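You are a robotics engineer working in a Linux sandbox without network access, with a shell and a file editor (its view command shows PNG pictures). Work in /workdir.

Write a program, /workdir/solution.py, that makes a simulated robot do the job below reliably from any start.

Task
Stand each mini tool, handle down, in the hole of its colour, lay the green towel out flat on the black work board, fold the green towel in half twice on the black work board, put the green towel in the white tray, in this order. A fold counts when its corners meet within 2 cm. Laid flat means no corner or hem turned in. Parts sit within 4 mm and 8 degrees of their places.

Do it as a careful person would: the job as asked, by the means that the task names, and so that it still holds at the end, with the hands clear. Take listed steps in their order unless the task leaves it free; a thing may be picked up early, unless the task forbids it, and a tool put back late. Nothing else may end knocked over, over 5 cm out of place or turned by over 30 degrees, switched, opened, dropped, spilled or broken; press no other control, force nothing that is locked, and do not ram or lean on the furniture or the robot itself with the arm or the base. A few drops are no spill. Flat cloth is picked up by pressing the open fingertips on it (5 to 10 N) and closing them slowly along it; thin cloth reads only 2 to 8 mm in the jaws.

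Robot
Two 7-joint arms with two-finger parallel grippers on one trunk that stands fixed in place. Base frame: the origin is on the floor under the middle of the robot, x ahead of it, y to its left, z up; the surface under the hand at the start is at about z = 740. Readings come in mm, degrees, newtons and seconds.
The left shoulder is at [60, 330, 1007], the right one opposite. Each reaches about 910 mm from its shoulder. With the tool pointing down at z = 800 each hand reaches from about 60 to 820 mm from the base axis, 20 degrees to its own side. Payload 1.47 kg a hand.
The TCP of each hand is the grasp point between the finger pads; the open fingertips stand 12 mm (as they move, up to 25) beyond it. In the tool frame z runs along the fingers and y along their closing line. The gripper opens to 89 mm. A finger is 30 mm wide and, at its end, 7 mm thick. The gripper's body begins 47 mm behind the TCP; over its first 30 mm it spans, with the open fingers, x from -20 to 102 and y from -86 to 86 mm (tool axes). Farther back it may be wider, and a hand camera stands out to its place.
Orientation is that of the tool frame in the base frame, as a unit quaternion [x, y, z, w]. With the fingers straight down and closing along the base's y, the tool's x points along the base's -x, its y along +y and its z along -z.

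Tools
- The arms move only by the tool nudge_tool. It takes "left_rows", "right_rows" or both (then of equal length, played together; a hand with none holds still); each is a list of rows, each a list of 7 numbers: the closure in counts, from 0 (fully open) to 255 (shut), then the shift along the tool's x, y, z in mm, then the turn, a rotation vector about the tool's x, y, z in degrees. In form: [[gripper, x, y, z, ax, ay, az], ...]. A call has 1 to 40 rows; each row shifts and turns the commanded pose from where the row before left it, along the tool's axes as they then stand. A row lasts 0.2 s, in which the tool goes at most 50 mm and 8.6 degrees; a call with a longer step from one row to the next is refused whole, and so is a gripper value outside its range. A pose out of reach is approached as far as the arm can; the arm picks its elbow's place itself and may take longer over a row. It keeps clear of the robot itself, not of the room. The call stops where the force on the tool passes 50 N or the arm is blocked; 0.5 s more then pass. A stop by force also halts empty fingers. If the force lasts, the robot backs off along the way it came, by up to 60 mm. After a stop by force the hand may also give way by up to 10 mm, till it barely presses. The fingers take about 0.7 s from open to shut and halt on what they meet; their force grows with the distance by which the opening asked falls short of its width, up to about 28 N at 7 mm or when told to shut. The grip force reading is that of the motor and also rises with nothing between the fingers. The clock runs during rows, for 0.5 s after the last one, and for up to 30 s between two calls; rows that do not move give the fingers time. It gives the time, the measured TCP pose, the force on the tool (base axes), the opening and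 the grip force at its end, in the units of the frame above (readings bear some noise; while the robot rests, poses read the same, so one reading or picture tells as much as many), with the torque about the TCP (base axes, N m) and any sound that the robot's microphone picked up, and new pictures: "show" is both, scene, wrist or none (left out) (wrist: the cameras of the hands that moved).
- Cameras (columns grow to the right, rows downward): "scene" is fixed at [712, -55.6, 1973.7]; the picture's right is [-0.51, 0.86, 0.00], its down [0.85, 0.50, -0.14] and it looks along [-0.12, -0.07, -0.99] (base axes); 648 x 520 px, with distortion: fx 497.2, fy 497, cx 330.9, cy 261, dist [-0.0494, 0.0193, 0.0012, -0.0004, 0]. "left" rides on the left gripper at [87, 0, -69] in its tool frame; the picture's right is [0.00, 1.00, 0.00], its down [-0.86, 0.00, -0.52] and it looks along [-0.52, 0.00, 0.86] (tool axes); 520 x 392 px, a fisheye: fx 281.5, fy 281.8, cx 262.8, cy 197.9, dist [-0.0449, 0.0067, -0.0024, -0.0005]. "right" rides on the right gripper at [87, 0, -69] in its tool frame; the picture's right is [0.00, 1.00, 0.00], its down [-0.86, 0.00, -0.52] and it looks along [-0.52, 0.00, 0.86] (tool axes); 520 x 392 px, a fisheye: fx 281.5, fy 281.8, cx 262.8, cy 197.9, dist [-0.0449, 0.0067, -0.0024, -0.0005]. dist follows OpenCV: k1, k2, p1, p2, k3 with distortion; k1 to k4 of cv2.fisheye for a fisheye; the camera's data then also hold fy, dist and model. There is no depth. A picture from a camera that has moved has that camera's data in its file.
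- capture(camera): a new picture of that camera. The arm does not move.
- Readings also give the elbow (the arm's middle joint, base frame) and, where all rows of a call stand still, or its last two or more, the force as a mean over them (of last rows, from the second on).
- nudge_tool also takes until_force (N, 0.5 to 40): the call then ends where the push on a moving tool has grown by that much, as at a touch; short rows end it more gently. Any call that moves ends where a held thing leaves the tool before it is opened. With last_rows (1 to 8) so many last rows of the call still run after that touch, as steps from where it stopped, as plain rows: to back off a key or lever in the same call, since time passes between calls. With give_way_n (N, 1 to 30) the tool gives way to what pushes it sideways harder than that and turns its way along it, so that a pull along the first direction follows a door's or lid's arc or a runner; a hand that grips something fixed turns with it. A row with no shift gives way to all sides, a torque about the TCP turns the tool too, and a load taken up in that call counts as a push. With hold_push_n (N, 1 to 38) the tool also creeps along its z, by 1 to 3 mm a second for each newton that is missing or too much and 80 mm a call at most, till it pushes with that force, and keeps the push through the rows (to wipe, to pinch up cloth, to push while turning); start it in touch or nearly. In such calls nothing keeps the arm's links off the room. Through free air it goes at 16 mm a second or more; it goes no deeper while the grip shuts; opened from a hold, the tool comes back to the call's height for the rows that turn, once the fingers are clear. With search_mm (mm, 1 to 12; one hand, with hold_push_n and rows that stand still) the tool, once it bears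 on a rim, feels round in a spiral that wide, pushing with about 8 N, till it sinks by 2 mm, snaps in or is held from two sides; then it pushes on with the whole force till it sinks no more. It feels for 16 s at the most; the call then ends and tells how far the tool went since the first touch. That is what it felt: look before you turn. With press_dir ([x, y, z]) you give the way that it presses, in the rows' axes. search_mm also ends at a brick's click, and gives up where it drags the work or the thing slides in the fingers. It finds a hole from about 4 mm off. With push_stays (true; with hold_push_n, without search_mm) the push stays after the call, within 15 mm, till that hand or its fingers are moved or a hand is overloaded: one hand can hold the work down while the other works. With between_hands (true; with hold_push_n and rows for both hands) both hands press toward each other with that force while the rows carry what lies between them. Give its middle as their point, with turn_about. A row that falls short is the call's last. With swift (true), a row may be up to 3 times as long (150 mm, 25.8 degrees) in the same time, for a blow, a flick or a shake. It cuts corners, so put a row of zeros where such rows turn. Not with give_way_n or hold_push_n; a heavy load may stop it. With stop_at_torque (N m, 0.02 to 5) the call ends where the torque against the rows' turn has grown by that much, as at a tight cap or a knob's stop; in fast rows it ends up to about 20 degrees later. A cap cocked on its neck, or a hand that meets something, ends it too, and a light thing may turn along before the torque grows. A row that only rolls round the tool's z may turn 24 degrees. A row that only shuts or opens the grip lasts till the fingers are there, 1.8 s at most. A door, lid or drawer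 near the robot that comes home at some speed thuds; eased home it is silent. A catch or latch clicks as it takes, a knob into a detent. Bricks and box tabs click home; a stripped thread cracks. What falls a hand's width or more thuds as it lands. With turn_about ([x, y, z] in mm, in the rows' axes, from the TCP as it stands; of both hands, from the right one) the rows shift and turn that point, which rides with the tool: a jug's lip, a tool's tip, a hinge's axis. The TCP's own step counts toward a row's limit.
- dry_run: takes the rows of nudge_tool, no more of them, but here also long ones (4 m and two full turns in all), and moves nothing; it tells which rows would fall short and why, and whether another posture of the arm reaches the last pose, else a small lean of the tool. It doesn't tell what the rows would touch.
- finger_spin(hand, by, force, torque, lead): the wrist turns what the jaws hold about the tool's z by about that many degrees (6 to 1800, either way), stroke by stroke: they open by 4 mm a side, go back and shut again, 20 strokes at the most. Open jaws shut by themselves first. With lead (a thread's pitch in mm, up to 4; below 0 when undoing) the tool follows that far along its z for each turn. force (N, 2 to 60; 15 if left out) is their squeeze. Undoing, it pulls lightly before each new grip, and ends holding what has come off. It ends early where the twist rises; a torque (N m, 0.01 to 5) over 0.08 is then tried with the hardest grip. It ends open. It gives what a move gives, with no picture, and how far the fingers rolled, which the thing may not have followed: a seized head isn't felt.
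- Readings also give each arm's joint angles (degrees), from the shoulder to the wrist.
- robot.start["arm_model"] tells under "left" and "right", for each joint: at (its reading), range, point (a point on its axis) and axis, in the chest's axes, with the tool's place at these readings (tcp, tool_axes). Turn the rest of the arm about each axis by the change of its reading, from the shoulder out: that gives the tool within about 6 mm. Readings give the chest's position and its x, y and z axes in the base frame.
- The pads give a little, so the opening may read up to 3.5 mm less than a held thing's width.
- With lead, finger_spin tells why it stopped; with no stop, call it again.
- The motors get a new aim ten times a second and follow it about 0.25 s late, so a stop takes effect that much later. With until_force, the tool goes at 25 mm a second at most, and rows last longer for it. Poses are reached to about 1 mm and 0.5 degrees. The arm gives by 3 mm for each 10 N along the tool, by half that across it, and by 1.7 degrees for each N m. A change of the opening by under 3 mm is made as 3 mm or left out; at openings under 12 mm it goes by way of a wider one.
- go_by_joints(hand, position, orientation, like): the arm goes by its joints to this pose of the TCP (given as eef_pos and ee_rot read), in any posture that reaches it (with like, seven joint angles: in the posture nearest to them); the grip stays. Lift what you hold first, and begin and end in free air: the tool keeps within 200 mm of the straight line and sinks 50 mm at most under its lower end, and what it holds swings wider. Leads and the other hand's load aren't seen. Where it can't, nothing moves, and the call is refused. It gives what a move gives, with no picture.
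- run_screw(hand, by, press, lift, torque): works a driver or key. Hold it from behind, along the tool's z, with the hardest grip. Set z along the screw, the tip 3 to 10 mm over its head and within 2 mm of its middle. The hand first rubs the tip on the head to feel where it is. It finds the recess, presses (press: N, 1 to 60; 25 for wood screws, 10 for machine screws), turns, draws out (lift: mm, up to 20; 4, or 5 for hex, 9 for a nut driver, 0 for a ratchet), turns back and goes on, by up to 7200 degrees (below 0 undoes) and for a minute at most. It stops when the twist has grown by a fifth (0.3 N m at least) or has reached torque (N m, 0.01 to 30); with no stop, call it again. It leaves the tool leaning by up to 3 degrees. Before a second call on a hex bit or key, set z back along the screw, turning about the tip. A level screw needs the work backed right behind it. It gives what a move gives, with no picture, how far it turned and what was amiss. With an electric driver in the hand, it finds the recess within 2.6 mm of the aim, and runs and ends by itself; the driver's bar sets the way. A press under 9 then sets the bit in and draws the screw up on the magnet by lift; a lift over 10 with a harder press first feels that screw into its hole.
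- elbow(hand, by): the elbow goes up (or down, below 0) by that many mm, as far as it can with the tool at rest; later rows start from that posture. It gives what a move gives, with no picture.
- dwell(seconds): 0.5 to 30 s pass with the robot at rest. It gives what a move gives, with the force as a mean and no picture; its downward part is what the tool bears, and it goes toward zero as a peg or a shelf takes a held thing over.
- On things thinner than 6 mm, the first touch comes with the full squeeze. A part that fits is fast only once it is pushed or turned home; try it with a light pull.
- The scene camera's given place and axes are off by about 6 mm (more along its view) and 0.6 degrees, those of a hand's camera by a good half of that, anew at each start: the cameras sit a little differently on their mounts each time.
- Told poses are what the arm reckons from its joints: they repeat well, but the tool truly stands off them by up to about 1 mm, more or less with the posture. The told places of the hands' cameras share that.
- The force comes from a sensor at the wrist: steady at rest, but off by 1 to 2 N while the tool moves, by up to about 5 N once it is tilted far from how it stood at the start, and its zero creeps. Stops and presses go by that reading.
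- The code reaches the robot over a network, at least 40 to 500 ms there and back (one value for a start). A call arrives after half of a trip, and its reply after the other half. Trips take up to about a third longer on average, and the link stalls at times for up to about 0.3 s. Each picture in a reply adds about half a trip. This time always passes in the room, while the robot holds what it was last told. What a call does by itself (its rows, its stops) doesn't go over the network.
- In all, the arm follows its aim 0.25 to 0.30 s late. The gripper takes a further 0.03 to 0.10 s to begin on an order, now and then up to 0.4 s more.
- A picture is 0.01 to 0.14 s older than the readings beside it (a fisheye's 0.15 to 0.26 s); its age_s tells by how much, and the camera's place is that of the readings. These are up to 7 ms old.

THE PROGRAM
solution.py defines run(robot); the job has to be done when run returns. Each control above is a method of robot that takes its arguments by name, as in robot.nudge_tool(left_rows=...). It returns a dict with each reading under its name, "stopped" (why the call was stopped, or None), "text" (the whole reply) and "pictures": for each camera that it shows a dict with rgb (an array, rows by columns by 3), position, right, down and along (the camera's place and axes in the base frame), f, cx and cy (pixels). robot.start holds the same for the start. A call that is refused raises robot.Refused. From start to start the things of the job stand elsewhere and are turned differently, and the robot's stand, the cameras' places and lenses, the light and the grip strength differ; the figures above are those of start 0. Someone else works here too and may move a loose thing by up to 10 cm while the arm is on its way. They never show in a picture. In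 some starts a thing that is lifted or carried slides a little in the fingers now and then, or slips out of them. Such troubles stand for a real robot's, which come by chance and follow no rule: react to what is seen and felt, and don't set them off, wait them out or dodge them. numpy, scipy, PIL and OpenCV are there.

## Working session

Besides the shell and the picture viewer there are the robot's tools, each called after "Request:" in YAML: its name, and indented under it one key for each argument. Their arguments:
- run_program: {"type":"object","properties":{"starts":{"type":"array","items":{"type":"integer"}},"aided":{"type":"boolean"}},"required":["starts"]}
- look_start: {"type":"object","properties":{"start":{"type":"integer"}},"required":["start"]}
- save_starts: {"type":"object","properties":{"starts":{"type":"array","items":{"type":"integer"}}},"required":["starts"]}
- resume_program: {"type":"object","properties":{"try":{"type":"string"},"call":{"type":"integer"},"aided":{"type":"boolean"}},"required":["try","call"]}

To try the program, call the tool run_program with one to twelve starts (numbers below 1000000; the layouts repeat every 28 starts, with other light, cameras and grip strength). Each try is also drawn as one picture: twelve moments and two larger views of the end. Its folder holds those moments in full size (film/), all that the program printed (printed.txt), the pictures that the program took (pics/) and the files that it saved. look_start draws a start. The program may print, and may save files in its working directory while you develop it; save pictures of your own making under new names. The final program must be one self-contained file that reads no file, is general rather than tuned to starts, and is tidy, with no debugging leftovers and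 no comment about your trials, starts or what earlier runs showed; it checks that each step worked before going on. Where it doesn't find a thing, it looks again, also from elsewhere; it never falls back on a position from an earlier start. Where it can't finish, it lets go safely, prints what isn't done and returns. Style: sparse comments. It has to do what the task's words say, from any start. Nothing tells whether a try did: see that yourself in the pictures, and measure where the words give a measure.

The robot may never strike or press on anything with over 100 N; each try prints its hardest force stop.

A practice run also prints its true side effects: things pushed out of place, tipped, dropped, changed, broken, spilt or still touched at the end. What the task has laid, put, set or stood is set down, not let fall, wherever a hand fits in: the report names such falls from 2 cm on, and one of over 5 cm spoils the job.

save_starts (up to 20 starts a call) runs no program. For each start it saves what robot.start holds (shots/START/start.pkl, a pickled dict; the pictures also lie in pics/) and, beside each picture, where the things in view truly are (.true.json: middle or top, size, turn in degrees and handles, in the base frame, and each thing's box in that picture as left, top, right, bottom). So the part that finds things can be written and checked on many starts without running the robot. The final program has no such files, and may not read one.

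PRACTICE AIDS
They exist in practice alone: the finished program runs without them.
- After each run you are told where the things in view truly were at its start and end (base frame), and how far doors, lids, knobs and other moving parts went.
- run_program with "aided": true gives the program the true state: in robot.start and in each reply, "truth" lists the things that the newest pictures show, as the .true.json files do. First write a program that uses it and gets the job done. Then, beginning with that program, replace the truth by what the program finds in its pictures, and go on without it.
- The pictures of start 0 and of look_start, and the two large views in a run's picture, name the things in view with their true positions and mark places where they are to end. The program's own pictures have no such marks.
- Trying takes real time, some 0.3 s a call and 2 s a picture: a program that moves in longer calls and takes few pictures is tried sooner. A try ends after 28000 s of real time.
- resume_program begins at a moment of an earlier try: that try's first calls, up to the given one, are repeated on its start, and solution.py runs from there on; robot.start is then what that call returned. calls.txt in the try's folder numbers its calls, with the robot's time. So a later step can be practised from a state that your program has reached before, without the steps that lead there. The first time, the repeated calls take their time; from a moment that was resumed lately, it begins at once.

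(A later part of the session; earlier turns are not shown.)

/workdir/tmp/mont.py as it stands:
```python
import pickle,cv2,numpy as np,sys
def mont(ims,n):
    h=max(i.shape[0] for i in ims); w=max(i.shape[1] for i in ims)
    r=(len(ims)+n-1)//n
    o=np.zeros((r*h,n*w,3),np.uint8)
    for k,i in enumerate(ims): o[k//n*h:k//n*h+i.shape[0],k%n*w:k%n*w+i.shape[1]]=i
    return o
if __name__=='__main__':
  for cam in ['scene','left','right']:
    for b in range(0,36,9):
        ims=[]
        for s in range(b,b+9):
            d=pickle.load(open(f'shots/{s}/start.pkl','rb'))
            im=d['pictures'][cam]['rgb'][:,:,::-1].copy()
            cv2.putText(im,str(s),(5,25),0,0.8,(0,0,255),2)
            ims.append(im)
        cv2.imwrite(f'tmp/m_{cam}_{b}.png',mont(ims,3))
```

Request:
run_program:
  starts: [320,321,322,323,324,325,326,327,328,329,330,331]

```text
start 320: the program ran to its end; ended at 491 s after 174 calls; force stops 0; side effects: none; picture: runs/050_start320/film.png
truly, at the start (base frame, mm): mini trowel middle [485.0, 130.0, 756.0], turned 179.0 degrees; mini dibber middle [529.0, 134.0, 756.0], turned 179.0 degrees; mini rake middle [573.0, 132.0, 758.0], turned 179.0 degrees; mini brush middle [617.0, 136.0, 756.0], turned 178.0 degrees; mini spade middle [661.0, 134.0, 756.0], turned 179.0 degrees; mini lifter middle [705.0, 133.0, 756.0], turned 179.0 degrees; mini tamper middle [749.0, 138.0, 756.0], turned 179.0 degrees; mini pick middle [793.0, 132.0, 756.0], turned 180.0 degrees; green towel middle [725.0, -255.0, 750.0], its own corners [[531.0, -73.0, 750.0], [492.0, -370.0, 752.0], [911.0, -429.0, 750.0], [949.0, -132.0, 750.0]], 100% lying open; black work board top [725.0, -235.0, 749.0], turned -90.0 degrees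; tray top [625.0, -560.0, 753.0], turned -90.0 degrees; tool block middle [640.0, -7.0, 769.0], turned 0.0 degrees
truly, at the end (base frame, mm): mini trowel middle [623.0, 10.0, 827.0], turned -80.0 degrees; mini dibber middle [529.0, -23.0, 823.0], turned -80.0 degrees; mini rake middle [688.0, 11.0, 825.0], turned -79.0 degrees; mini brush middle [751.0, 11.0, 821.0], turned -77.0 degrees; mini spade middle [560.0, 9.0, 823.0], turned -80.0 degrees; mini lifter middle [720.0, -21.0, 824.0], turned -80.0 degrees; mini tamper middle [593.0, -22.0, 819.0], turned -82.0 degrees; mini pick middle [656.0, -22.0, 825.0], turned -92.0 degrees; green towel middle [630.0, -560.0, 757.0], its own corners [[522.0, -494.0, 754.0], [523.0, -496.0, 757.0], [527.0, -508.0, 759.0], [532.0, -496.0, 754.0]], 27% lying open; black work board top [725.0, -235.0, 749.0], turned -90.0 degrees; tray top [625.0, -560.0, 753.0], turned -90.0 degrees; white tray middle [625.0, -560.0, 764.0], turned -90.0 degrees; black work board middle [725.0, -235.0, 744.0], turned -90.0 degrees
truly, parts that move: light switch rocker turns from -7 (shut) to 7 (open) degrees: 7 at the start, 7 to 7 on the way, 7 at the end
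Done: find the tool block
Done: stand the tools in their holes
Done: lay the towel out on the board
Done: fold the towel twice
Done: put the towel in the tray

start 321: the program ran to its end; ended at 507 s after 176 calls; force stops 0; side effects: none; picture: runs/050_start321/film.png
truly, at the start (base frame, mm): mini trowel middle [485.0, 230.0, 756.0], turned 179.0 degrees; mini dibber middle [529.0, 234.0, 756.0], turned 179.0 degrees; mini rake middle [573.0, 232.0, 758.0], turned 179.0 degrees; mini brush middle [617.0, 236.0, 756.0], turned 178.0 degrees; mini spade middle [661.0, 234.0, 756.0], turned 179.0 degrees; mini lifter middle [705.0, 233.0, 756.0], turned 179.0 degrees; mini tamper middle [749.0, 238.0, 756.0], turned 179.0 degrees; mini pick middle [793.0, 232.0, 756.0], turned 180.0 degrees; green towel middle [654.0, -160.0, 750.0], its own corners [[422.0, -30.0, 744.0], [456.0, -328.0, 752.0], [876.0, -284.0, 750.0], [842.0, 14.0, 750.0]], 100% lying open; black work board top [725.0, -135.0, 749.0], turned -90.0 degrees; tray top [625.0, -460.0, 753.0], turned -90.0 degrees; tool block middle [640.0, 93.0, 769.0], turned 0.0 degrees
truly, at the end (base frame, mm): mini trowel middle [623.0, 111.0, 827.0], turned -85.0 degrees; mini dibber middle [526.0, 79.0, 823.0], turned -84.0 degrees; mini rake middle [687.0, 112.0, 825.0], turned -81.0 degrees; mini brush middle [752.0, 111.0, 821.0], turned -82.0 degrees; mini spade middle [559.0, 111.0, 823.0], turned -81.0 degrees; mini lifter middle [719.0, 79.0, 824.0], turned -82.0 degrees; mini tamper middle [591.0, 79.0, 819.0], turned -81.0 degrees; mini pick middle [655.0, 78.0, 825.0], turned -88.0 degrees; green towel middle [640.0, -454.0, 757.0], its own corners [[531.0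, -390.0, 755.0], [532.0, -393.0, 757.0], [537.0, -403.0, 759.0], [542.0, -393.0, 754.0]], 27% lying open; black work board top [725.0, -135.0, 749.0], turned -90.0 degrees; tray top [625.0, -460.0, 753.0], turned -90.0 degrees; white tray middle [625.0, -460.0, 764.0], turned -90.0 degrees; tube end middle [377.0, -719.0, 755.0], turned 37.0 degrees; tube end middle [333.0, -719.0, 755.0], turned 48.0 degrees; tube end middle [289.0, -719.0, 755.0], turned 37.0 degrees
truly, parts that move: light switch rocker turns from -7 (shut) to 7 (open) degrees: 7 at the start, 7 to 7 on the way, 7 at the end
Done: find the tool block
Done: stand the tools in their holes
Done: lay the towel out on the board
Done: fold the towel twice
Done: put the towel in the tray

start 322: the program ran to its end; ended at 880 s after 313 calls; force stops 0; side effects: none; picture: runs/050_start322/film.png
truly, at the start (base frame, mm): mini trowel middle [485.0, 130.0, 756.0], turned 179.0 degrees; mini dibber middle [529.0, 134.0, 756.0], turned 179.0 degrees; mini rake middle [573.0, 132.0, 758.0], turned 179.0 degrees; mini brush middle [617.0, 136.0, 756.0], turned 178.0 degrees; mini spade middle [661.0, 134.0, 756.0], turned 179.0 degrees; mini lifter middle [705.0, 133.0, 756.0], turned 179.0 degrees; mini tamper middle [749.0, 138.0, 756.0], turned 179.0 degrees; mini pick middle [793.0, 132.0, 756.0], turned 180.0 degrees; green towel middle [643.0, -218.0, 750.0], its own corners [[398.0, -120.0, 741.0], [470.0, -411.0, 752.0], [880.0, -309.0, 750.0], [804.0, -22.0, 750.0]], 100% lying open; black work board top [725.0, -235.0, 749.0], turned -90.0 degrees; tray top [625.0, -560.0, 753.0], turned -90.0 degrees; white tray middle [625.0, -560.0, 764.0], turned -90.0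 degrees; black work board middle [725.0, -235.0, 744.0], turned -90.0 degrees; tool block middle [638.0, -10.0, 770.0], turned -2.0 degrees
truly, at the end (base frame, mm): mini trowel middle [621.0, 7.0, 827.0], turned -82.0 degrees; mini dibber middle [525.0, -20.0, 823.0], turned -82.0 degrees; mini rake middle [685.0, 7.0, 825.0], turned -81.0 degrees; mini brush middle [749.0, 2.0, 821.0], turned -79.0 degrees; mini spade middle [558.0, 10.0, 823.0], turned -83.0 degrees; mini lifter middle [717.0, -28.0, 824.0], turned -82.0 degrees; mini tamper middle [588.0, -24.0, 819.0], turned -85.0 degrees; mini pick middle [653.0, -26.0, 825.0], turned -94.0 degrees; green towel middle [535.0, -213.0, 754.0], its own corners [[427.0, -146.0, 744.0], [429.0, -144.0, 748.0], [428.0, -171.0, 755.0], [452.0, -139.0, 750.0]], 27% lying open; black work board top [725.0, -235.0, 749.0], turned -90.0 degrees; tray top [625.0, -560.0, 753.0], turned -90.0 degrees; white tray middle [625.0, -560.0, 764.0], turned -90.0 degrees; black work board middle [725.0, -235.0, 744.0], turned -90.0 degrees
truly, parts that move: light switch rocker turns from -7 (shut) to 7 (open) degrees: 7 at the start, 7 to 7 on the way, 7 at the end
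Done: find the tool block
Done: stand the tools in their holes
Done: lay the towel out on the board
Done: fold the towel twice
Trying again: the grip doesn't hold all four layers
Trying again: the grip doesn't hold all four layers
Trying again: the grip doesn't hold all four layers
Stopped because the grip doesn't hold all four layers. Not done: put the towel in the tray

start 323: the program ran to its end; ended at 502 s after 174 calls; force stops 0; side effects: none; picture: runs/050_start323/film.png
truly, at the start (base frame, mm): mini trowel middle [485.0, 180.0, 756.0], turned 179.0 degrees; mini dibber middle [529.0, 184.0, 756.0], turned 179.0 degrees; mini rake middle [573.0, 182.0, 758.0], turned 179.0 degrees; mini brush middle [617.0, 186.0, 756.0], turned 178.0 degrees; mini spade middle [661.0, 184.0, 756.0], turned 179.0 degrees; mini lifter middle [705.0, 183.0, 756.0], turned 179.0 degrees; mini tamper middle [749.0, 188.0, 756.0], turned 179.0 degrees; mini pick middle [793.0, 182.0, 756.0], turned 180.0 degrees; green towel middle [706.0, -193.0, 750.0], its own corners [[494.0, -31.0, 750.0], [486.0, -331.0, 752.0], [908.0, -348.0, 750.0], [917.0, -47.0, 750.0]], 100% lying open; black work board top [725.0, -185.0, 749.0], turned -90.0 degrees; tray top [625.0, -510.0, 753.0], turned -90.0 degrees; tool block middle [640.0, 43.0, 769.0], turned 0.0 degrees
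truly, at the end (base frame, mm): mini trowel middle [624.0, 61.0, 827.0], turned -80.0 degrees; mini dibber middle [529.0, 28.0, 823.0], turned -81.0 degrees; mini rake middle [687.0, 63.0, 825.0], turned -79.0 degrees; mini brush middle [751.0, 61.0, 821.0], turned -80.0 degrees; mini spade middle [559.0, 60.0, 823.0], turned -80.0 degrees; mini lifter middle [720.0, 29.0, 824.0], turned -80.0 degrees; mini tamper middle [591.0, 29.0, 819.0], turned -79.0 degrees; mini pick middle [656.0, 29.0, 825.0], turned -91.0 degrees; green towel middle [642.0, -504.0, 757.0], its own corners [[529.0, -442.0, 754.0], [530.0, -447.0, 757.0], [536.0, -458.0, 759.0], [541.0, -444.0, 754.0]], 27% lying open; black work board top [725.0, -185.0, 749.0], turned -90.0 degrees; tray top [625.0, -510.0, 753.0], turned -90.0 degrees; white tray middle [625.0, -510.0, 764.0], turned -90.0 degrees
truly, parts that move: light switch rocker turns from -7 (shut) to 7 (open) degrees: 7 at the start, 7 to 7 on the way, 7 at the end
Done: find the tool block
Done: stand the tools in their holes
Done: lay the towel out on the board
Done: fold the towel twice
Done: put the towel in the tray

start 324: the program ran to its end; ended at 563 s after 212 calls; force stops 0; side effects: none; picture: runs/050_start324/film.png
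truly, at the start (base frame, mm): mini trowel middle [485.0, 130.0, 756.0], turned 179.0 degrees; mini dibber middle [529.0, 134.0, 756.0], turned 179.0 degrees; mini rake middle [573.0, 132.0, 758.0], turned 179.0 degrees; mini brush middle [617.0, 136.0, 756.0], turned 178.0 degrees; mini spade middle [661.0, 134.0, 756.0], turned 179.0 degrees; mini lifter middle [705.0, 133.0, 756.0], turned 179.0 degrees; mini tamper middle [749.0, 138.0, 756.0], turned 179.0 degrees; mini pick middle [793.0, 132.0, 756.0], turned 180.0 degrees; green towel middle [664.0, -220.0, 750.0], its own corners [[437.0, -80.0, 750.0], [459.0, -380.0, 752.0], [881.0, -353.0, 750.0], [859.0, -54.0, 750.0]], 100% lying open; black work board top [725.0, -235.0, 749.0], turned -90.0 degrees; tray top [625.0, -560.0, 753.0], turned -90.0 degrees; tool block middle [640.0, -7.0, 769.0], turned 0.0 degrees
truly, at the end (base frame, mm): mini trowel middle [624.0, 9.0, 827.0], turned -79.0 degrees; mini dibber middle [527.0, -23.0, 823.0], turned -80.0 degrees; mini rake middle [687.0, 11.0, 825.0], turned -80.0 degrees; mini brush middle [751.0, 10.0, 821.0], turned -80.0 degrees; mini spade middle [560.0, 10.0, 823.0], turned -80.0 degrees; mini lifter middle [720.0, -23.0, 824.0], turned -82.0 degrees; mini tamper middle [591.0, -22.0, 819.0], turned -78.0 degrees; mini pick middle [656.0, -23.0, 825.0], turned -91.0 degrees; green towel middle [640.0, -559.0, 757.0], its own corners [[531.0, -493.0, 754.0], [531.0, -494.0, 757.0], [535.0, -511.0, 759.0], [545.0, -495.0, 754.0]], 27% lying open; black work board top [725.0, -235.0, 749.0], turned -90.0 degrees; tray top [625.0, -560.0, 753.0], turned -90.0 degrees; white tray middle [625.0, -560.0, 764.0], turned -90.0 degrees
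truly, parts that move: light switch rocker turns from -7 (shut) to 7 (open) degrees: 7 at the start, 7 to 7 on the way, 7 at the end
Done: find the tool block
Trying again: the grasp missed
Trying again: the grasp missed
Trying again: the grasp missed
Trying again: the grasp missed
Trying again: the grasp missed
Done: stand the tools in their holes
Done: lay the towel out on the board
Done: fold the towel twice
Done: put the towel in the tray

start 325: the program ran to its end; ended at 563 s after 176 calls; force stops 0; side effects: none; picture: runs/050_start325/film.png
truly, at the start (base frame, mm): mini trowel middle [485.0, 230.0, 756.0], turned 179.0 degrees; mini dibber middle [529.0, 234.0, 756.0], turned 179.0 degrees; mini rake middle [573.0, 232.0, 758.0], turned 179.0 degrees; mini brush middle [617.0, 236.0, 756.0], turned 178.0 degrees; mini spade middle [661.0, 234.0, 756.0], turned 179.0 degrees; mini lifter middle [705.0, 233.0, 756.0], turned 179.0 degrees; mini tamper middle [749.0, 238.0, 756.0], turned 179.0 degrees; mini pick middle [793.0, 232.0, 756.0], turned 180.0 degrees; green towel middle [630.0, -114.0, 749.0], its own corners [[417.0, 43.0, 741.0], [414.0, -256.0, 744.0], [836.0, -264.0, 750.0], [838.0, 36.0, 750.0]], 100% lying open; black work board top [725.0, -135.0, 749.0], turned -90.0 degrees; tray top [625.0, -460.0, 753.0], turned -90.0 degrees; white tray middle [625.0, -460.0, 764.0], turned -90.0 degrees; black work board middle [725.0, -135.0, 744.0], turned -90.0 degrees
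truly, at the end (base frame, mm): mini trowel middle [623.0, 110.0, 827.0], turned -79.0 degrees; mini dibber middle [528.0, 77.0, 823.0], turned -81.0 degrees; mini rake middle [687.0, 110.0, 825.0], turned -80.0 degrees; mini brush middle [751.0, 109.0, 821.0], turned -80.0 degrees; mini spade middle [559.0, 108.0, 823.0], turned -80.0 degrees; mini lifter middle [719.0, 77.0, 824.0], turned -81.0 degrees; mini tamper middle [592.0, 76.0, 819.0], turned -79.0 degrees; mini pick middle [657.0, 77.0, 825.0], turned -75.0 degrees; green towel middle [633.0, -459.0, 757.0], its own corners [[523.0, -392.0, 755.0], [528.0, -397.0, 757.0], [532.0, -408.0, 759.0], [531.0, -395.0, 754.0]], 27% lying open; black work board top [725.0, -135.0, 749.0], turned -90.0 degrees; tray top [625.0, -460.0, 753.0], turned -90.0 degrees; white tray middle [625.0, -460.0, 764.0], turned -90.0 degrees; tube end middle [377.0, -719.0, 755.0], turned 37.0 degrees; tube end middle [333.0, -719.0, 755.0], turned 48.0 degrees; tube end middle [289.0, -719.0, 755.0], turned 37.0 degrees
truly, parts that move: light switch rocker turns from -7 (shut) to 7 (open) degrees: 7 at the start, 7 to 7 on the way, 7 at the end
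Done: find the tool block
Done: stand the tools in their holes
Done: lay the towel out on the board
Done: fold the towel twice
Done: put the towel in the tray

start 326: the program ran to its end; ended at 482 s after 174 calls; force stops 0; side effects: none; picture: runs/050_start326/film.png
truly, at the start (base frame, mm): mini trowel middle [485.0, 230.0, 756.0], turned 179.0 degrees; mini dibber middle [529.0, 234.0, 756.0], turned 179.0 degrees; mini rake middle [573.0, 232.0, 758.0], turned 179.0 degrees; mini brush middle [617.0, 236.0, 756.0], turned 178.0 degrees; mini spade middle [661.0, 234.0, 756.0], turned 179.0 degrees; mini lifter middle [705.0, 233.0, 756.0], turned 179.0 degrees; mini tamper middle [749.0, 238.0, 756.0], turned 179.0 degrees; mini pick middle [793.0, 232.0, 756.0], turned 180.0 degrees; green towel middle [703.0, -131.0, 750.0], its own corners [[490.0, 29.0, 750.0], [484.0, -271.0, 752.0], [906.0, -284.0, 750.0], [913.0, 16.0, 750.0]], 100% lying open; black work board top [725.0, -135.0, 749.0], turned -90.0 degrees; tray top [625.0, -460.0, 753.0], turned -90.0 degrees
truly, at the end (base frame, mm): mini trowel middle [623.0, 110.0, 827.0], turned -79.0 degrees; mini dibber middle [527.0, 77.0, 823.0], turned -80.0 degrees; mini rake middle [687.0, 111.0, 825.0], turned -81.0 degrees; mini brush middle [752.0, 109.0, 821.0], turned -80.0 degrees; mini spade middle [560.0, 110.0, 823.0], turned -80.0 degrees; mini lifter middle [719.0, 78.0, 824.0], turned -81.0 degrees; mini tamper middle [591.0, 78.0, 819.0], turned -80.0 degrees; mini pick middle [656.0, 78.0, 825.0], turned -84.0 degrees; green towel middle [628.0, -457.0, 757.0], its own corners [[519.0, -391.0, 755.0], [525.0, -393.0, 757.0], [526.0, -404.0, 759.0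], [528.0, -392.0, 754.0]], 28% lying open; black work board top [725.0, -135.0, 749.0], turned -90.0 degrees; tray top [625.0, -460.0, 753.0], turned -90.0 degrees; white tray middle [625.0, -460.0, 764.0], turned -90.0 degrees; tube end middle [377.0, -719.0, 755.0], turned 37.0 degrees; tube end middle [333.0, -719.0, 755.0], turned 48.0 degrees; tube end middle [289.0, -719.0, 755.0], turned 37.0 degrees
truly, parts that move: light switch rocker turns from -7 (shut) to 7 (open) degrees: 7 at the start, 7 to 7 on the way, 7 at the end
Done: find the tool block
Done: stand the tools in their holes
Done: lay the towel out on the board
Done: fold the towel twice
Done: put the towel in the tray

start 327: the program ran to its end; ended at 497 s after 185 calls; force stops 0; side effects: none; picture: runs/050_start327/film.png
truly, at the start (base frame, mm): mini trowel middle [485.0, 180.0, 756.0], turned 179.0 degrees; mini dibber middle [529.0, 184.0, 756.0], turned 179.0 degrees; mini rake middle [573.0, 182.0, 758.0], turned 179.0 degrees; mini brush middle [617.0, 186.0, 756.0], turned 178.0 degrees; mini spade middle [661.0, 184.0, 756.0], turned 179.0 degrees; mini lifter middle [705.0, 183.0, 756.0], turned 179.0 degrees; mini tamper middle [749.0, 188.0, 756.0], turned 179.0 degrees; mini pick middle [793.0, 182.0, 756.0], turned 180.0 degrees; green towel middle [642.0, -215.0, 750.0], its own corners [[429.0, -55.0, 747.0], [424.0, -355.0, 746.0], [846.0, -367.0, 750.0], [851.0, -67.0, 750.0]], 100% lying open; black work board top [725.0, -185.0, 749.0], turned -90.0 degrees; tray top [625.0, -510.0, 753.0], turned -90.0 degrees; black work board middle [725.0, -185.0, 744.0], turned -90.0 degrees; white tray middle [625.0, -510.0, 764.0], turned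 -90.0 degrees; tool block middle [640.0, 43.0, 769.0], turned 0.0 degrees
truly, at the end (base frame, mm): mini trowel middle [624.0, 60.0, 827.0], turned -79.0 degrees; mini dibber middle [528.0, 28.0, 823.0], turned -78.0 degrees; mini rake middle [687.0, 61.0, 825.0], turned -81.0 degrees; mini brush middle [752.0, 60.0, 821.0], turned -78.0 degrees; mini spade middle [560.0, 60.0, 823.0], turned -80.0 degrees; mini lifter middle [720.0, 28.0, 824.0], turned -79.0 degrees; mini tamper middle [593.0, 28.0, 819.0], turned -78.0 degrees; mini pick middle [657.0, 27.0, 825.0], turned -90.0 degrees; green towel middle [630.0, -501.0, 756.0], its own corners [[521.0, -437.0, 755.0], [529.0, -435.0, 758.0], [531.0, -447.0, 759.0], [527.0, -439.0, 754.0]], 27% lying open; black work board top [725.0, -185.0, 749.0], turned -90.0 degrees; tray top [625.0, -510.0, 753.0], turned -90.0 degrees; white tray middle [625.0, -510.0, 764.0], turned -90.0 degrees
Done: find the tool block
Done: stand the tools in their holes
Done: lay the towel out on the board
Done: fold the towel twice
Done: put the towel in the tray

start 328: the program ran to its end; ended at 535 s after 175 calls; force stops 0; side effects: none; picture: runs/050_start328/film.png
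truly, at the start (base frame, mm): mini trowel middle [485.0, 230.0, 756.0], turned 179.0 degrees; mini dibber middle [529.0, 234.0, 756.0], turned 179.0 degrees; mini rake middle [573.0, 232.0, 758.0], turned 179.0 degrees; mini brush middle [617.0, 236.0, 756.0], turned 178.0 degrees; mini spade middle [661.0, 234.0, 756.0], turned 179.0 degrees; mini lifter middle [705.0, 233.0, 756.0], turned 179.0 degrees; mini tamper middle [749.0, 238.0, 756.0], turned 179.0 degrees; mini pick middle [793.0, 232.0, 756.0], turned 180.0 degrees; green towel middle [650.0, -157.0, 750.0], its own corners [[425.0, -15.0, 745.0], [444.0, -315.0, 752.0], [866.0, -292.0, 750.0], [846.0, 7.0, 750.0]], 100% lying open; black work board top [725.0, -135.0, 749.0], turned -90.0 degrees; tray top [625.0, -460.0, 753.0], turned -90.0 degrees
truly, at the end (base frame, mm): mini trowel middle [623.0, 110.0, 827.0], turned -80.0 degrees; mini dibber middle [527.0, 78.0, 823.0], turned -79.0 degrees; mini rake middle [687.0, 111.0, 825.0], turned -80.0 degrees; mini brush middle [751.0, 111.0, 821.0], turned -79.0 degrees; mini spade middle [559.0, 110.0, 823.0], turned -79.0 degrees; mini lifter middle [719.0, 78.0, 824.0], turned -80.0 degrees; mini tamper middle [591.0, 78.0, 819.0], turned -82.0 degrees; mini pick middle [655.0, 78.0, 825.0], turned -86.0 degrees; green towel middle [631.0, -458.0, 757.0], its own corners [[527.0, -388.0, 755.0], [529.0, -391.0, 757.0], [530.0, -403.0, 759.0], [533.0, -392.0, 754.0]], 28% lying open; black work board top [725.0, -135.0, 749.0], turned -90.0 degrees; tray top [625.0, -460.0, 753.0], turned -90.0 degrees; white tray middle [625.0, -460.0, 764.0], turned -90.0 degrees; tube end middle [377.0, -719.0, 755.0], turned 37.0 degrees; tube end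 middle [333.0, -719.0, 755.0], turned 48.0 degrees; tube end middle [289.0, -719.0, 755.0], turned 37.0 degrees; tool block middle [640.0, 94.0, 769.0], turned 0.0 degrees
truly, parts that move: light switch rocker turns from -7 (shut) to 7 (open) degrees: 7 at the start, 7 to 7 on the way, 7 at the end
Done: find the tool block
Done: stand the tools in their holes
Done: lay the towel out on the board
Done: fold the towel twice
Done: put the towel in the tray

start 329: the program ran to its end; ended at 554 s after 176 calls; force stops 0; side effects: none; picture: runs/050_start329/film.png
truly, at the start (base frame, mm): mini trowel middle [485.0, 230.0, 756.0], turned 179.0 degrees; mini dibber middle [529.0, 234.0, 756.0], turned 179.0 degrees; mini rake middle [573.0, 232.0, 758.0], turned 179.0 degrees; mini brush middle [617.0, 236.0, 756.0], turned 178.0 degrees; mini spade middle [661.0, 234.0, 756.0], turned 179.0 degrees; mini lifter middle [705.0, 233.0, 756.0], turned 179.0 degrees; mini tamper middle [749.0, 238.0, 756.0], turned 179.0 degrees; mini pick middle [793.0, 232.0, 756.0], turned 180.0 degrees; green towel middle [623.0, -154.0, 749.0], its own corners [[387.0, -34.0, 741.0], [432.0, -330.0, 749.0], [850.0, -270.0, 750.0], [804.0, 27.0, 750.0]], 100% lying open; black work board top [725.0, -135.0, 749.0], turned -90.0 degrees; tray top [625.0, -460.0, 753.0], turned -90.0 degrees; black work board middle [725.0, -135.0, 744.0], turned -90.0 degrees; tool block middle [640.0, 93.0, 769.0], turned 0.0 degrees; white tray middle [625.0, -460.0, 764.0], turned -90.0 degrees
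truly, at the end (base frame, mm): mini trowel middle [623.0, 110.0, 827.0], turned -80.0 degrees; mini dibber middle [527.0, 76.0, 823.0], turned -80.0 degrees; mini rake middle [687.0, 111.0, 825.0], turned -80.0 degrees; mini brush middle [751.0, 109.0, 821.0], turned -81.0 degrees; mini spade middle [560.0, 109.0, 823.0], turned -80.0 degrees; mini lifter middle [719.0, 77.0, 824.0], turned -80.0 degrees; mini tamper middle [591.0, 77.0, 819.0], turned -80.0 degrees; mini pick middle [655.0, 77.0, 825.0], turned -88.0 degrees; green towel middle [626.0, -453.0, 761.0], its own corners [[524.0, -387.0, 756.0], [537.0, -393.0, 758.0], [536.0, -403.0, 759.0], [527.0, -393.0, 754.0]], 27% lying open; black work board top [725.0, -135.0, 749.0], turned -90.0 degrees; tray top [625.0, -460.0, 753.0], turned -90.0 degrees; white tray middle [625.0, -460.0, 764.0], turned -90.0 degrees; tube end middle [377.0, -719.0, 755.0], turned 37.0 degrees; tube end middle [333.0, -719.0, 755.0], turned 48.0 degrees; tube end middle [289.0, -719.0, 755.0], turned 37.0 degrees
truly, parts that move: light switch rocker turns from -7 (shut) to 7 (open) degrees: 7 at the start, 7 to 7 on the way, 7 at the end
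Done: find the tool block
Done: stand the tools in their holes
Done: lay the towel out on the board
Done: fold the towel twice
Done: put the towel in the tray

start 330: the program ran to its end; ended at 582 s after 209 calls; force stops 0; side effects: none; picture: runs/050_start330/film.png
truly, at the start (base frame, mm): mini trowel middle [485.0, 230.0, 756.0], turned 179.0 degrees; mini dibber middle [529.0, 234.0, 756.0], turned 179.0 degrees; mini rake middle [573.0, 232.0, 758.0], turned 179.0 degrees; mini brush middle [617.0, 236.0, 756.0], turned 178.0 degrees; mini spade middle [661.0, 234.0, 756.0], turned 179.0 degrees; mini lifter middle [705.0, 233.0, 756.0], turned 179.0 degrees; mini tamper middle [749.0, 238.0, 756.0], turned 179.0 degrees; mini pick middle [793.0, 232.0, 756.0], turned 180.0 degrees; green towel middle [656.0, -138.0, 750.0], its own corners [[405.0, -55.0, 741.0], [494.0, -341.0, 752.0], [898.0, -217.0, 750.0], [807.0, 69.0, 750.0]], 100% lying open; black work board top [725.0, -135.0, 749.0], turned -90.0 degrees; tray top [625.0, -460.0, 753.0], turned -90.0 degrees
truly, at the end (base frame, mm): mini trowel middle [624.0, 109.0, 827.0], turned -82.0 degrees; mini dibber middle [528.0, 76.0, 823.0], turned -80.0 degrees; mini rake middle [688.0, 110.0, 825.0], turned -83.0 degrees; mini brush middle [752.0, 108.0, 821.0], turned -83.0 degrees; mini spade middle [561.0, 109.0, 823.0], turned -81.0 degrees; mini lifter middle [720.0, 76.0, 824.0], turned -81.0 degrees; mini tamper middle [592.0, 76.0, 819.0], turned -78.0 degrees; mini pick middle [657.0, 77.0, 825.0], turned -88.0 degrees; green towel middle [640.0, -449.0, 756.0], its own corners [[523.0, -388.0, 755.0], [536.0, -385.0, 759.0], [542.0, -399.0, 759.0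], [535.0, -394.0, 754.0]], 28% lying open; black work board top [725.0, -135.0, 749.0], turned -90.0 degrees; tray top [625.0, -460.0, 753.0], turned -90.0 degrees; white tray middle [625.0, -460.0, 764.0], turned -90.0 degrees; tube end middle [377.0, -719.0, 755.0], turned 37.0 degrees; tube end middle [333.0, -719.0, 755.0], turned 48.0 degrees; tube end middle [289.0, -719.0, 755.0], turned 37.0 degrees
Done: find the tool block
Done: stand the tools in their holes
Done: lay the towel out on the board
Done: fold the towel twice
Done: put the towel in the tray

start 331: the program ran to its end; ended at 622 s after 202 calls; force stops 0; side effects: none; picture: runs/050_start331/film.png
truly, at the start (base frame, mm): mini trowel middle [485.0, 230.0, 756.0], turned 179.0 degrees; mini dibber middle [529.0, 234.0, 756.0], turned 179.0 degrees; mini rake middle [573.0, 232.0, 758.0], turned 179.0 degrees; mini brush middle [617.0, 236.0, 756.0], turned 178.0 degrees; mini spade middle [661.0, 234.0, 756.0], turned 179.0 degrees; mini lifter middle [705.0, 233.0, 756.0], turned 179.0 degrees; mini tamper middle [749.0, 238.0, 756.0], turned 179.0 degrees; mini pick middle [793.0, 232.0, 756.0], turned 180.0 degrees; green towel middle [637.0, -137.0, 749.0], its own corners [[443.0, 46.0, 750.0], [405.0, -252.0, 743.0], [822.0, -312.0, 750.0], [862.0, -14.0, 750.0]], 100% lying open; black work board top [725.0, -135.0, 749.0], turned -90.0 degrees; tray top [625.0, -460.0, 753.0], turned -90.0 degrees
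truly, at the end (base frame, mm): mini trowel middle [624.0, 110.0, 827.0], turned -82.0 degrees; mini dibber middle [527.0, 78.0, 823.0], turned -79.0 degrees; mini rake middle [688.0, 111.0, 825.0], turned -80.0 degrees; mini brush middle [752.0, 110.0, 821.0], turned -80.0 degrees; mini spade middle [561.0, 109.0, 823.0], turned -81.0 degrees; mini lifter middle [721.0, 78.0, 824.0], turned -80.0 degrees; mini tamper middle [591.0, 78.0, 819.0], turned -80.0 degrees; mini pick middle [656.0, 78.0, 825.0], turned -86.0 degrees; green towel middle [631.0, -461.0, 756.0], its own corners [[523.0, -395.0, 755.0], [530.0, -394.0, 758.0], [532.0, -407.0, 759.0], [528.0, -398.0, 754.0]], 27% lying open; black work board top [725.0, -135.0, 749.0], turned -90.0 degrees; tray top [625.0, -460.0, 753.0], turned -90.0 degrees; white tray middle [625.0, -460.0, 764.0], turned -90.0 degrees; tube end middle [377.0, -719.0, 755.0], turned 37.0 degrees; tube end middle [333.0, -719.0, 755.0], turned 48.0 degrees; tube end middle [289.0, -719.0, 755.0], turned 37.0 degrees
truly, parts that move: light switch rocker turns from -7 (shut) to 7 (open) degrees: 7 at the start, 7 to 7 on the way, 7 at the end
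Done: find the tool block
Trying again: the grasp missed
Trying again: the grasp missed
Trying again: the grasp missed
Trying again: the grasp missed
Trying again: the grasp missed
Trying again: the grasp missed
Done: stand the tools in their holes
Done: lay the towel out on the board
Done: fold the towel twice
Done: put the towel in the tray
```

```bash
cd /workdir; ls runs/050_start322; sed -n '150,200p' runs/050_start322/calls.txt | cut -c1-200; ls runs/050_start322/pics | grep png | tail -40 | tr '\n' ' '; cat dev/sheet.py; cat dev/st.py; cat dev/off.py
```

```text
calls.txt
film
film.png
pics
printed.txt
solution.py
150 451.0 s nudge_tool
151 453.2 s nudge_tool
152 454.9 s nudge_tool
153 456.8 s nudge_tool
154 463.4 s nudge_tool
155 464.9 s nudge_tool
156 468.9 s nudge_tool
157 470.9 s nudge_tool
158 472.4 s nudge_tool
159 474.3 s nudge_tool
160 475.8 s nudge_tool
161 477.2 s nudge_tool
162 479.6 s nudge_tool
163 485.5 s nudge_tool
164 487.3 s nudge_tool
165 489.4 s nudge_tool
166 491.2 s nudge_tool
167 493.1 s nudge_tool
168 495.9 s nudge_tool
169 498.6 s nudge_tool
170 500.9 s nudge_tool
171 503.0 s nudge_tool
172 505.7 s nudge_tool
173 513.3 s nudge_tool
174 519.9 s nudge_tool
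175 525.4 s nudge_tool
176 533.0 s nudge_tool
177 539.5 s nudge_tool
178 545.0 s nudge_tool
179 552.9 s nudge_tool
180 559.8 s nudge_tool
181 562.2 s nudge_tool
182 564.3 s nudge_tool
183 565.6 s nudge_tool
184 568.0 s nudge_tool
185 569.6 s nudge_tool
186 574.3 s go_by_joints
187 576.0 s nudge_tool
188 579.6 s nudge_tool
189 581.1 s nudge_tool
190 583.0 s nudge_tool
191 589.3 s nudge_tool
192 590.7 s nudge_tool
193 592.5 s nudge_tool
194 594.5 s go_by_joints
195 596.2 s nudge_tool
196 599.8 s nudge_tool
197 603.5 s nudge_tool
198 607.0 s nudge_tool
199 609.7 s nudge_tool
200 610.8 s nudge_tool
175_left.png 175_right.png 181_left.png 181_right.png 189_right.png 195_right.png 202_right.png 205_left.png 205_right.png 214_left.png 214_right.png 215_left.png 215_right.png 218_left.png 218_right.png 219_left.png 219_right.png 221_left.png 221_right.png 222_left.png 222_right.png 230_right.png 239_right.png 240_right.png 248_left.png 263_right.png 270_right.png 276_right.png 277_right.png 286_left.png 300_right.png 307_right.png 308_right.png 316_left.png 331_right.png 338_right.png 339_right.png 347_left.png 363_right.png 364_left.png import sys,glob,cv2,os
sys.path.insert(0,'/workdir/tmp')
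from mont import mont
run=glob.glob('/workdir/runs/'+sys.argv[1]+'*')[0]
pats=sys.argv[2].split(',') if len(sys.argv)>2 else ['*']
fs=[]
for p in pats:
    if '-' in p:
        a,b=p.split('-'); fs+=[f for f in sorted(glob.glob(run+'/pics/*.png')) if int(a)<=int(os.path.basename(f).split('_')[0])<=int(b)]
    else: fs+=sorted(glob.glob(run+'/pics/'+p+'*.png'))
ims=[]
sc=float(sys.argv[4]) if len(sys.argv)>4 else 1
for f in fs:
    im=cv2.imread(f)
    if 'scene' in f: im=cv2.resize(im,(489,392),interpolation=cv2.INTER_AREA)
    im=cv2.resize(im,None,fx=sc,fy=sc,interpolation=cv2.INTER_AREA if sc<1 else cv2.INTER_CUBIC)
    cv2.putText(im,os.path.basename(f)[:-4],(5,20),0,.6,(0,0,255),2); ims.append(im)
cv2.imwrite('/workdir/tmp/s.png',mont(ims,int(sys.argv[3]) if len(sys.argv)>3 else 3))
import sys,glob,re,numpy as np
for d in sorted(glob.glob('/workdir/runs/%s_start*'%sys.argv[1]),key=lambda d:int(d.split('start')[1])):
    if len(sys.argv)>2 and d.split('start')[1] not in sys.argv[2:]: continue
    out=[]
    for l in open(d+'/log.txt'):
        m=re.search(r' true (\[\[.*?\]\])',l)
        if not m or l.strip().startswith(('shown','depth','tray','CHK','lip')): continue
        t=np.array(eval(m[1])); tag=l.split()[0]
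        if t.shape[1]==2: t=np.c_[t,np.zeros(4,int)]
        f=lambda v:','.join(map(str,v))
        out.append('%s %s|%s'%(tag[:4],f(t[0]-t[3]),f(t[2]-t[1])) if abs(t[0]-t[3]).max()<60 else None)
    print(d.split('start')[1],'; '.join(o for o in out if o))
import sys,json,glob,pickle,time,os
import numpy as np, cv2
np.set_printoptions(precision=1,suppress=True,linewidth=170)
def load(*files):
    g={}
    exec(''.join(open('/workdir/src/'+f).read() for f in files),g); return g
def pic(path):
    path=path.replace('.png','')
    j=json.load(open(path+'.json')); j['rgb']=cv2.imread(path+'.png')[...,::-1].copy(); return j
S=json.load(open('/workdir/src/S.json'))
```

View /workdir/runs/050_start322/film.png

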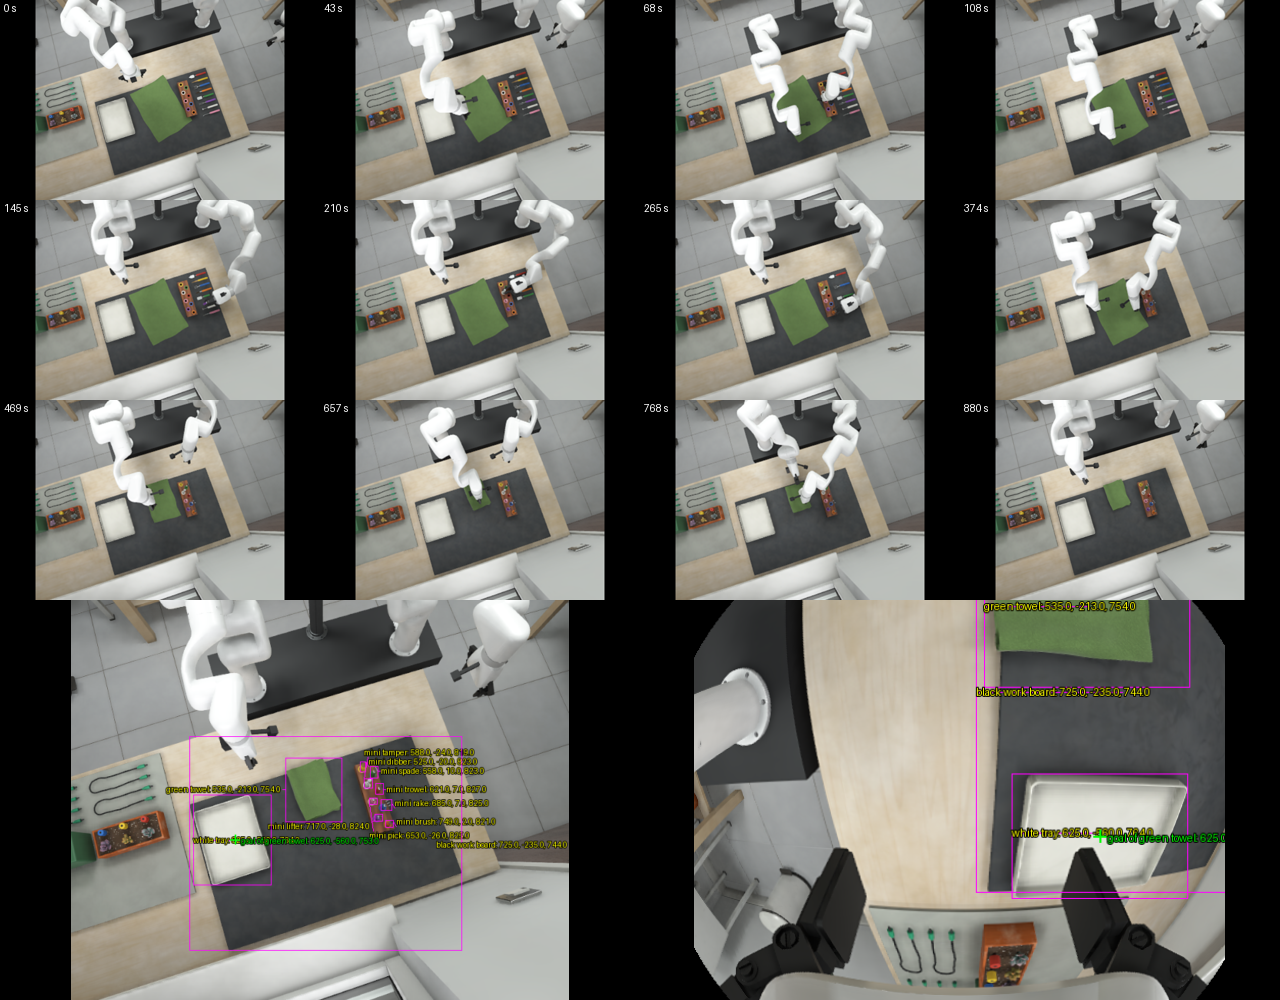

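```bash
cd /workdir; python3 dev/sheet.py 050_start322 202,230,239,248,263,270,277,286,300 3 0.8; grep -n "capture\|go_by" runs/050_start322/calls.txt | tail -12
```

```text
8:8 23.2 s go_by_joints
10:10 27.7 s go_by_joints
14:14 42.9 s go_by_joints
37:37 101.1 s go_by_joints
44:44 125.0 s go_by_joints
114:114 352.8 s go_by_joints
186:186 574.3 s go_by_joints
194:194 594.5 s go_by_joints
217:217 649.2 s go_by_joints
252:252 725.0 s go_by_joints
281:281 801.0 s go_by_joints
311:311 875.0 s go_by_joints
```

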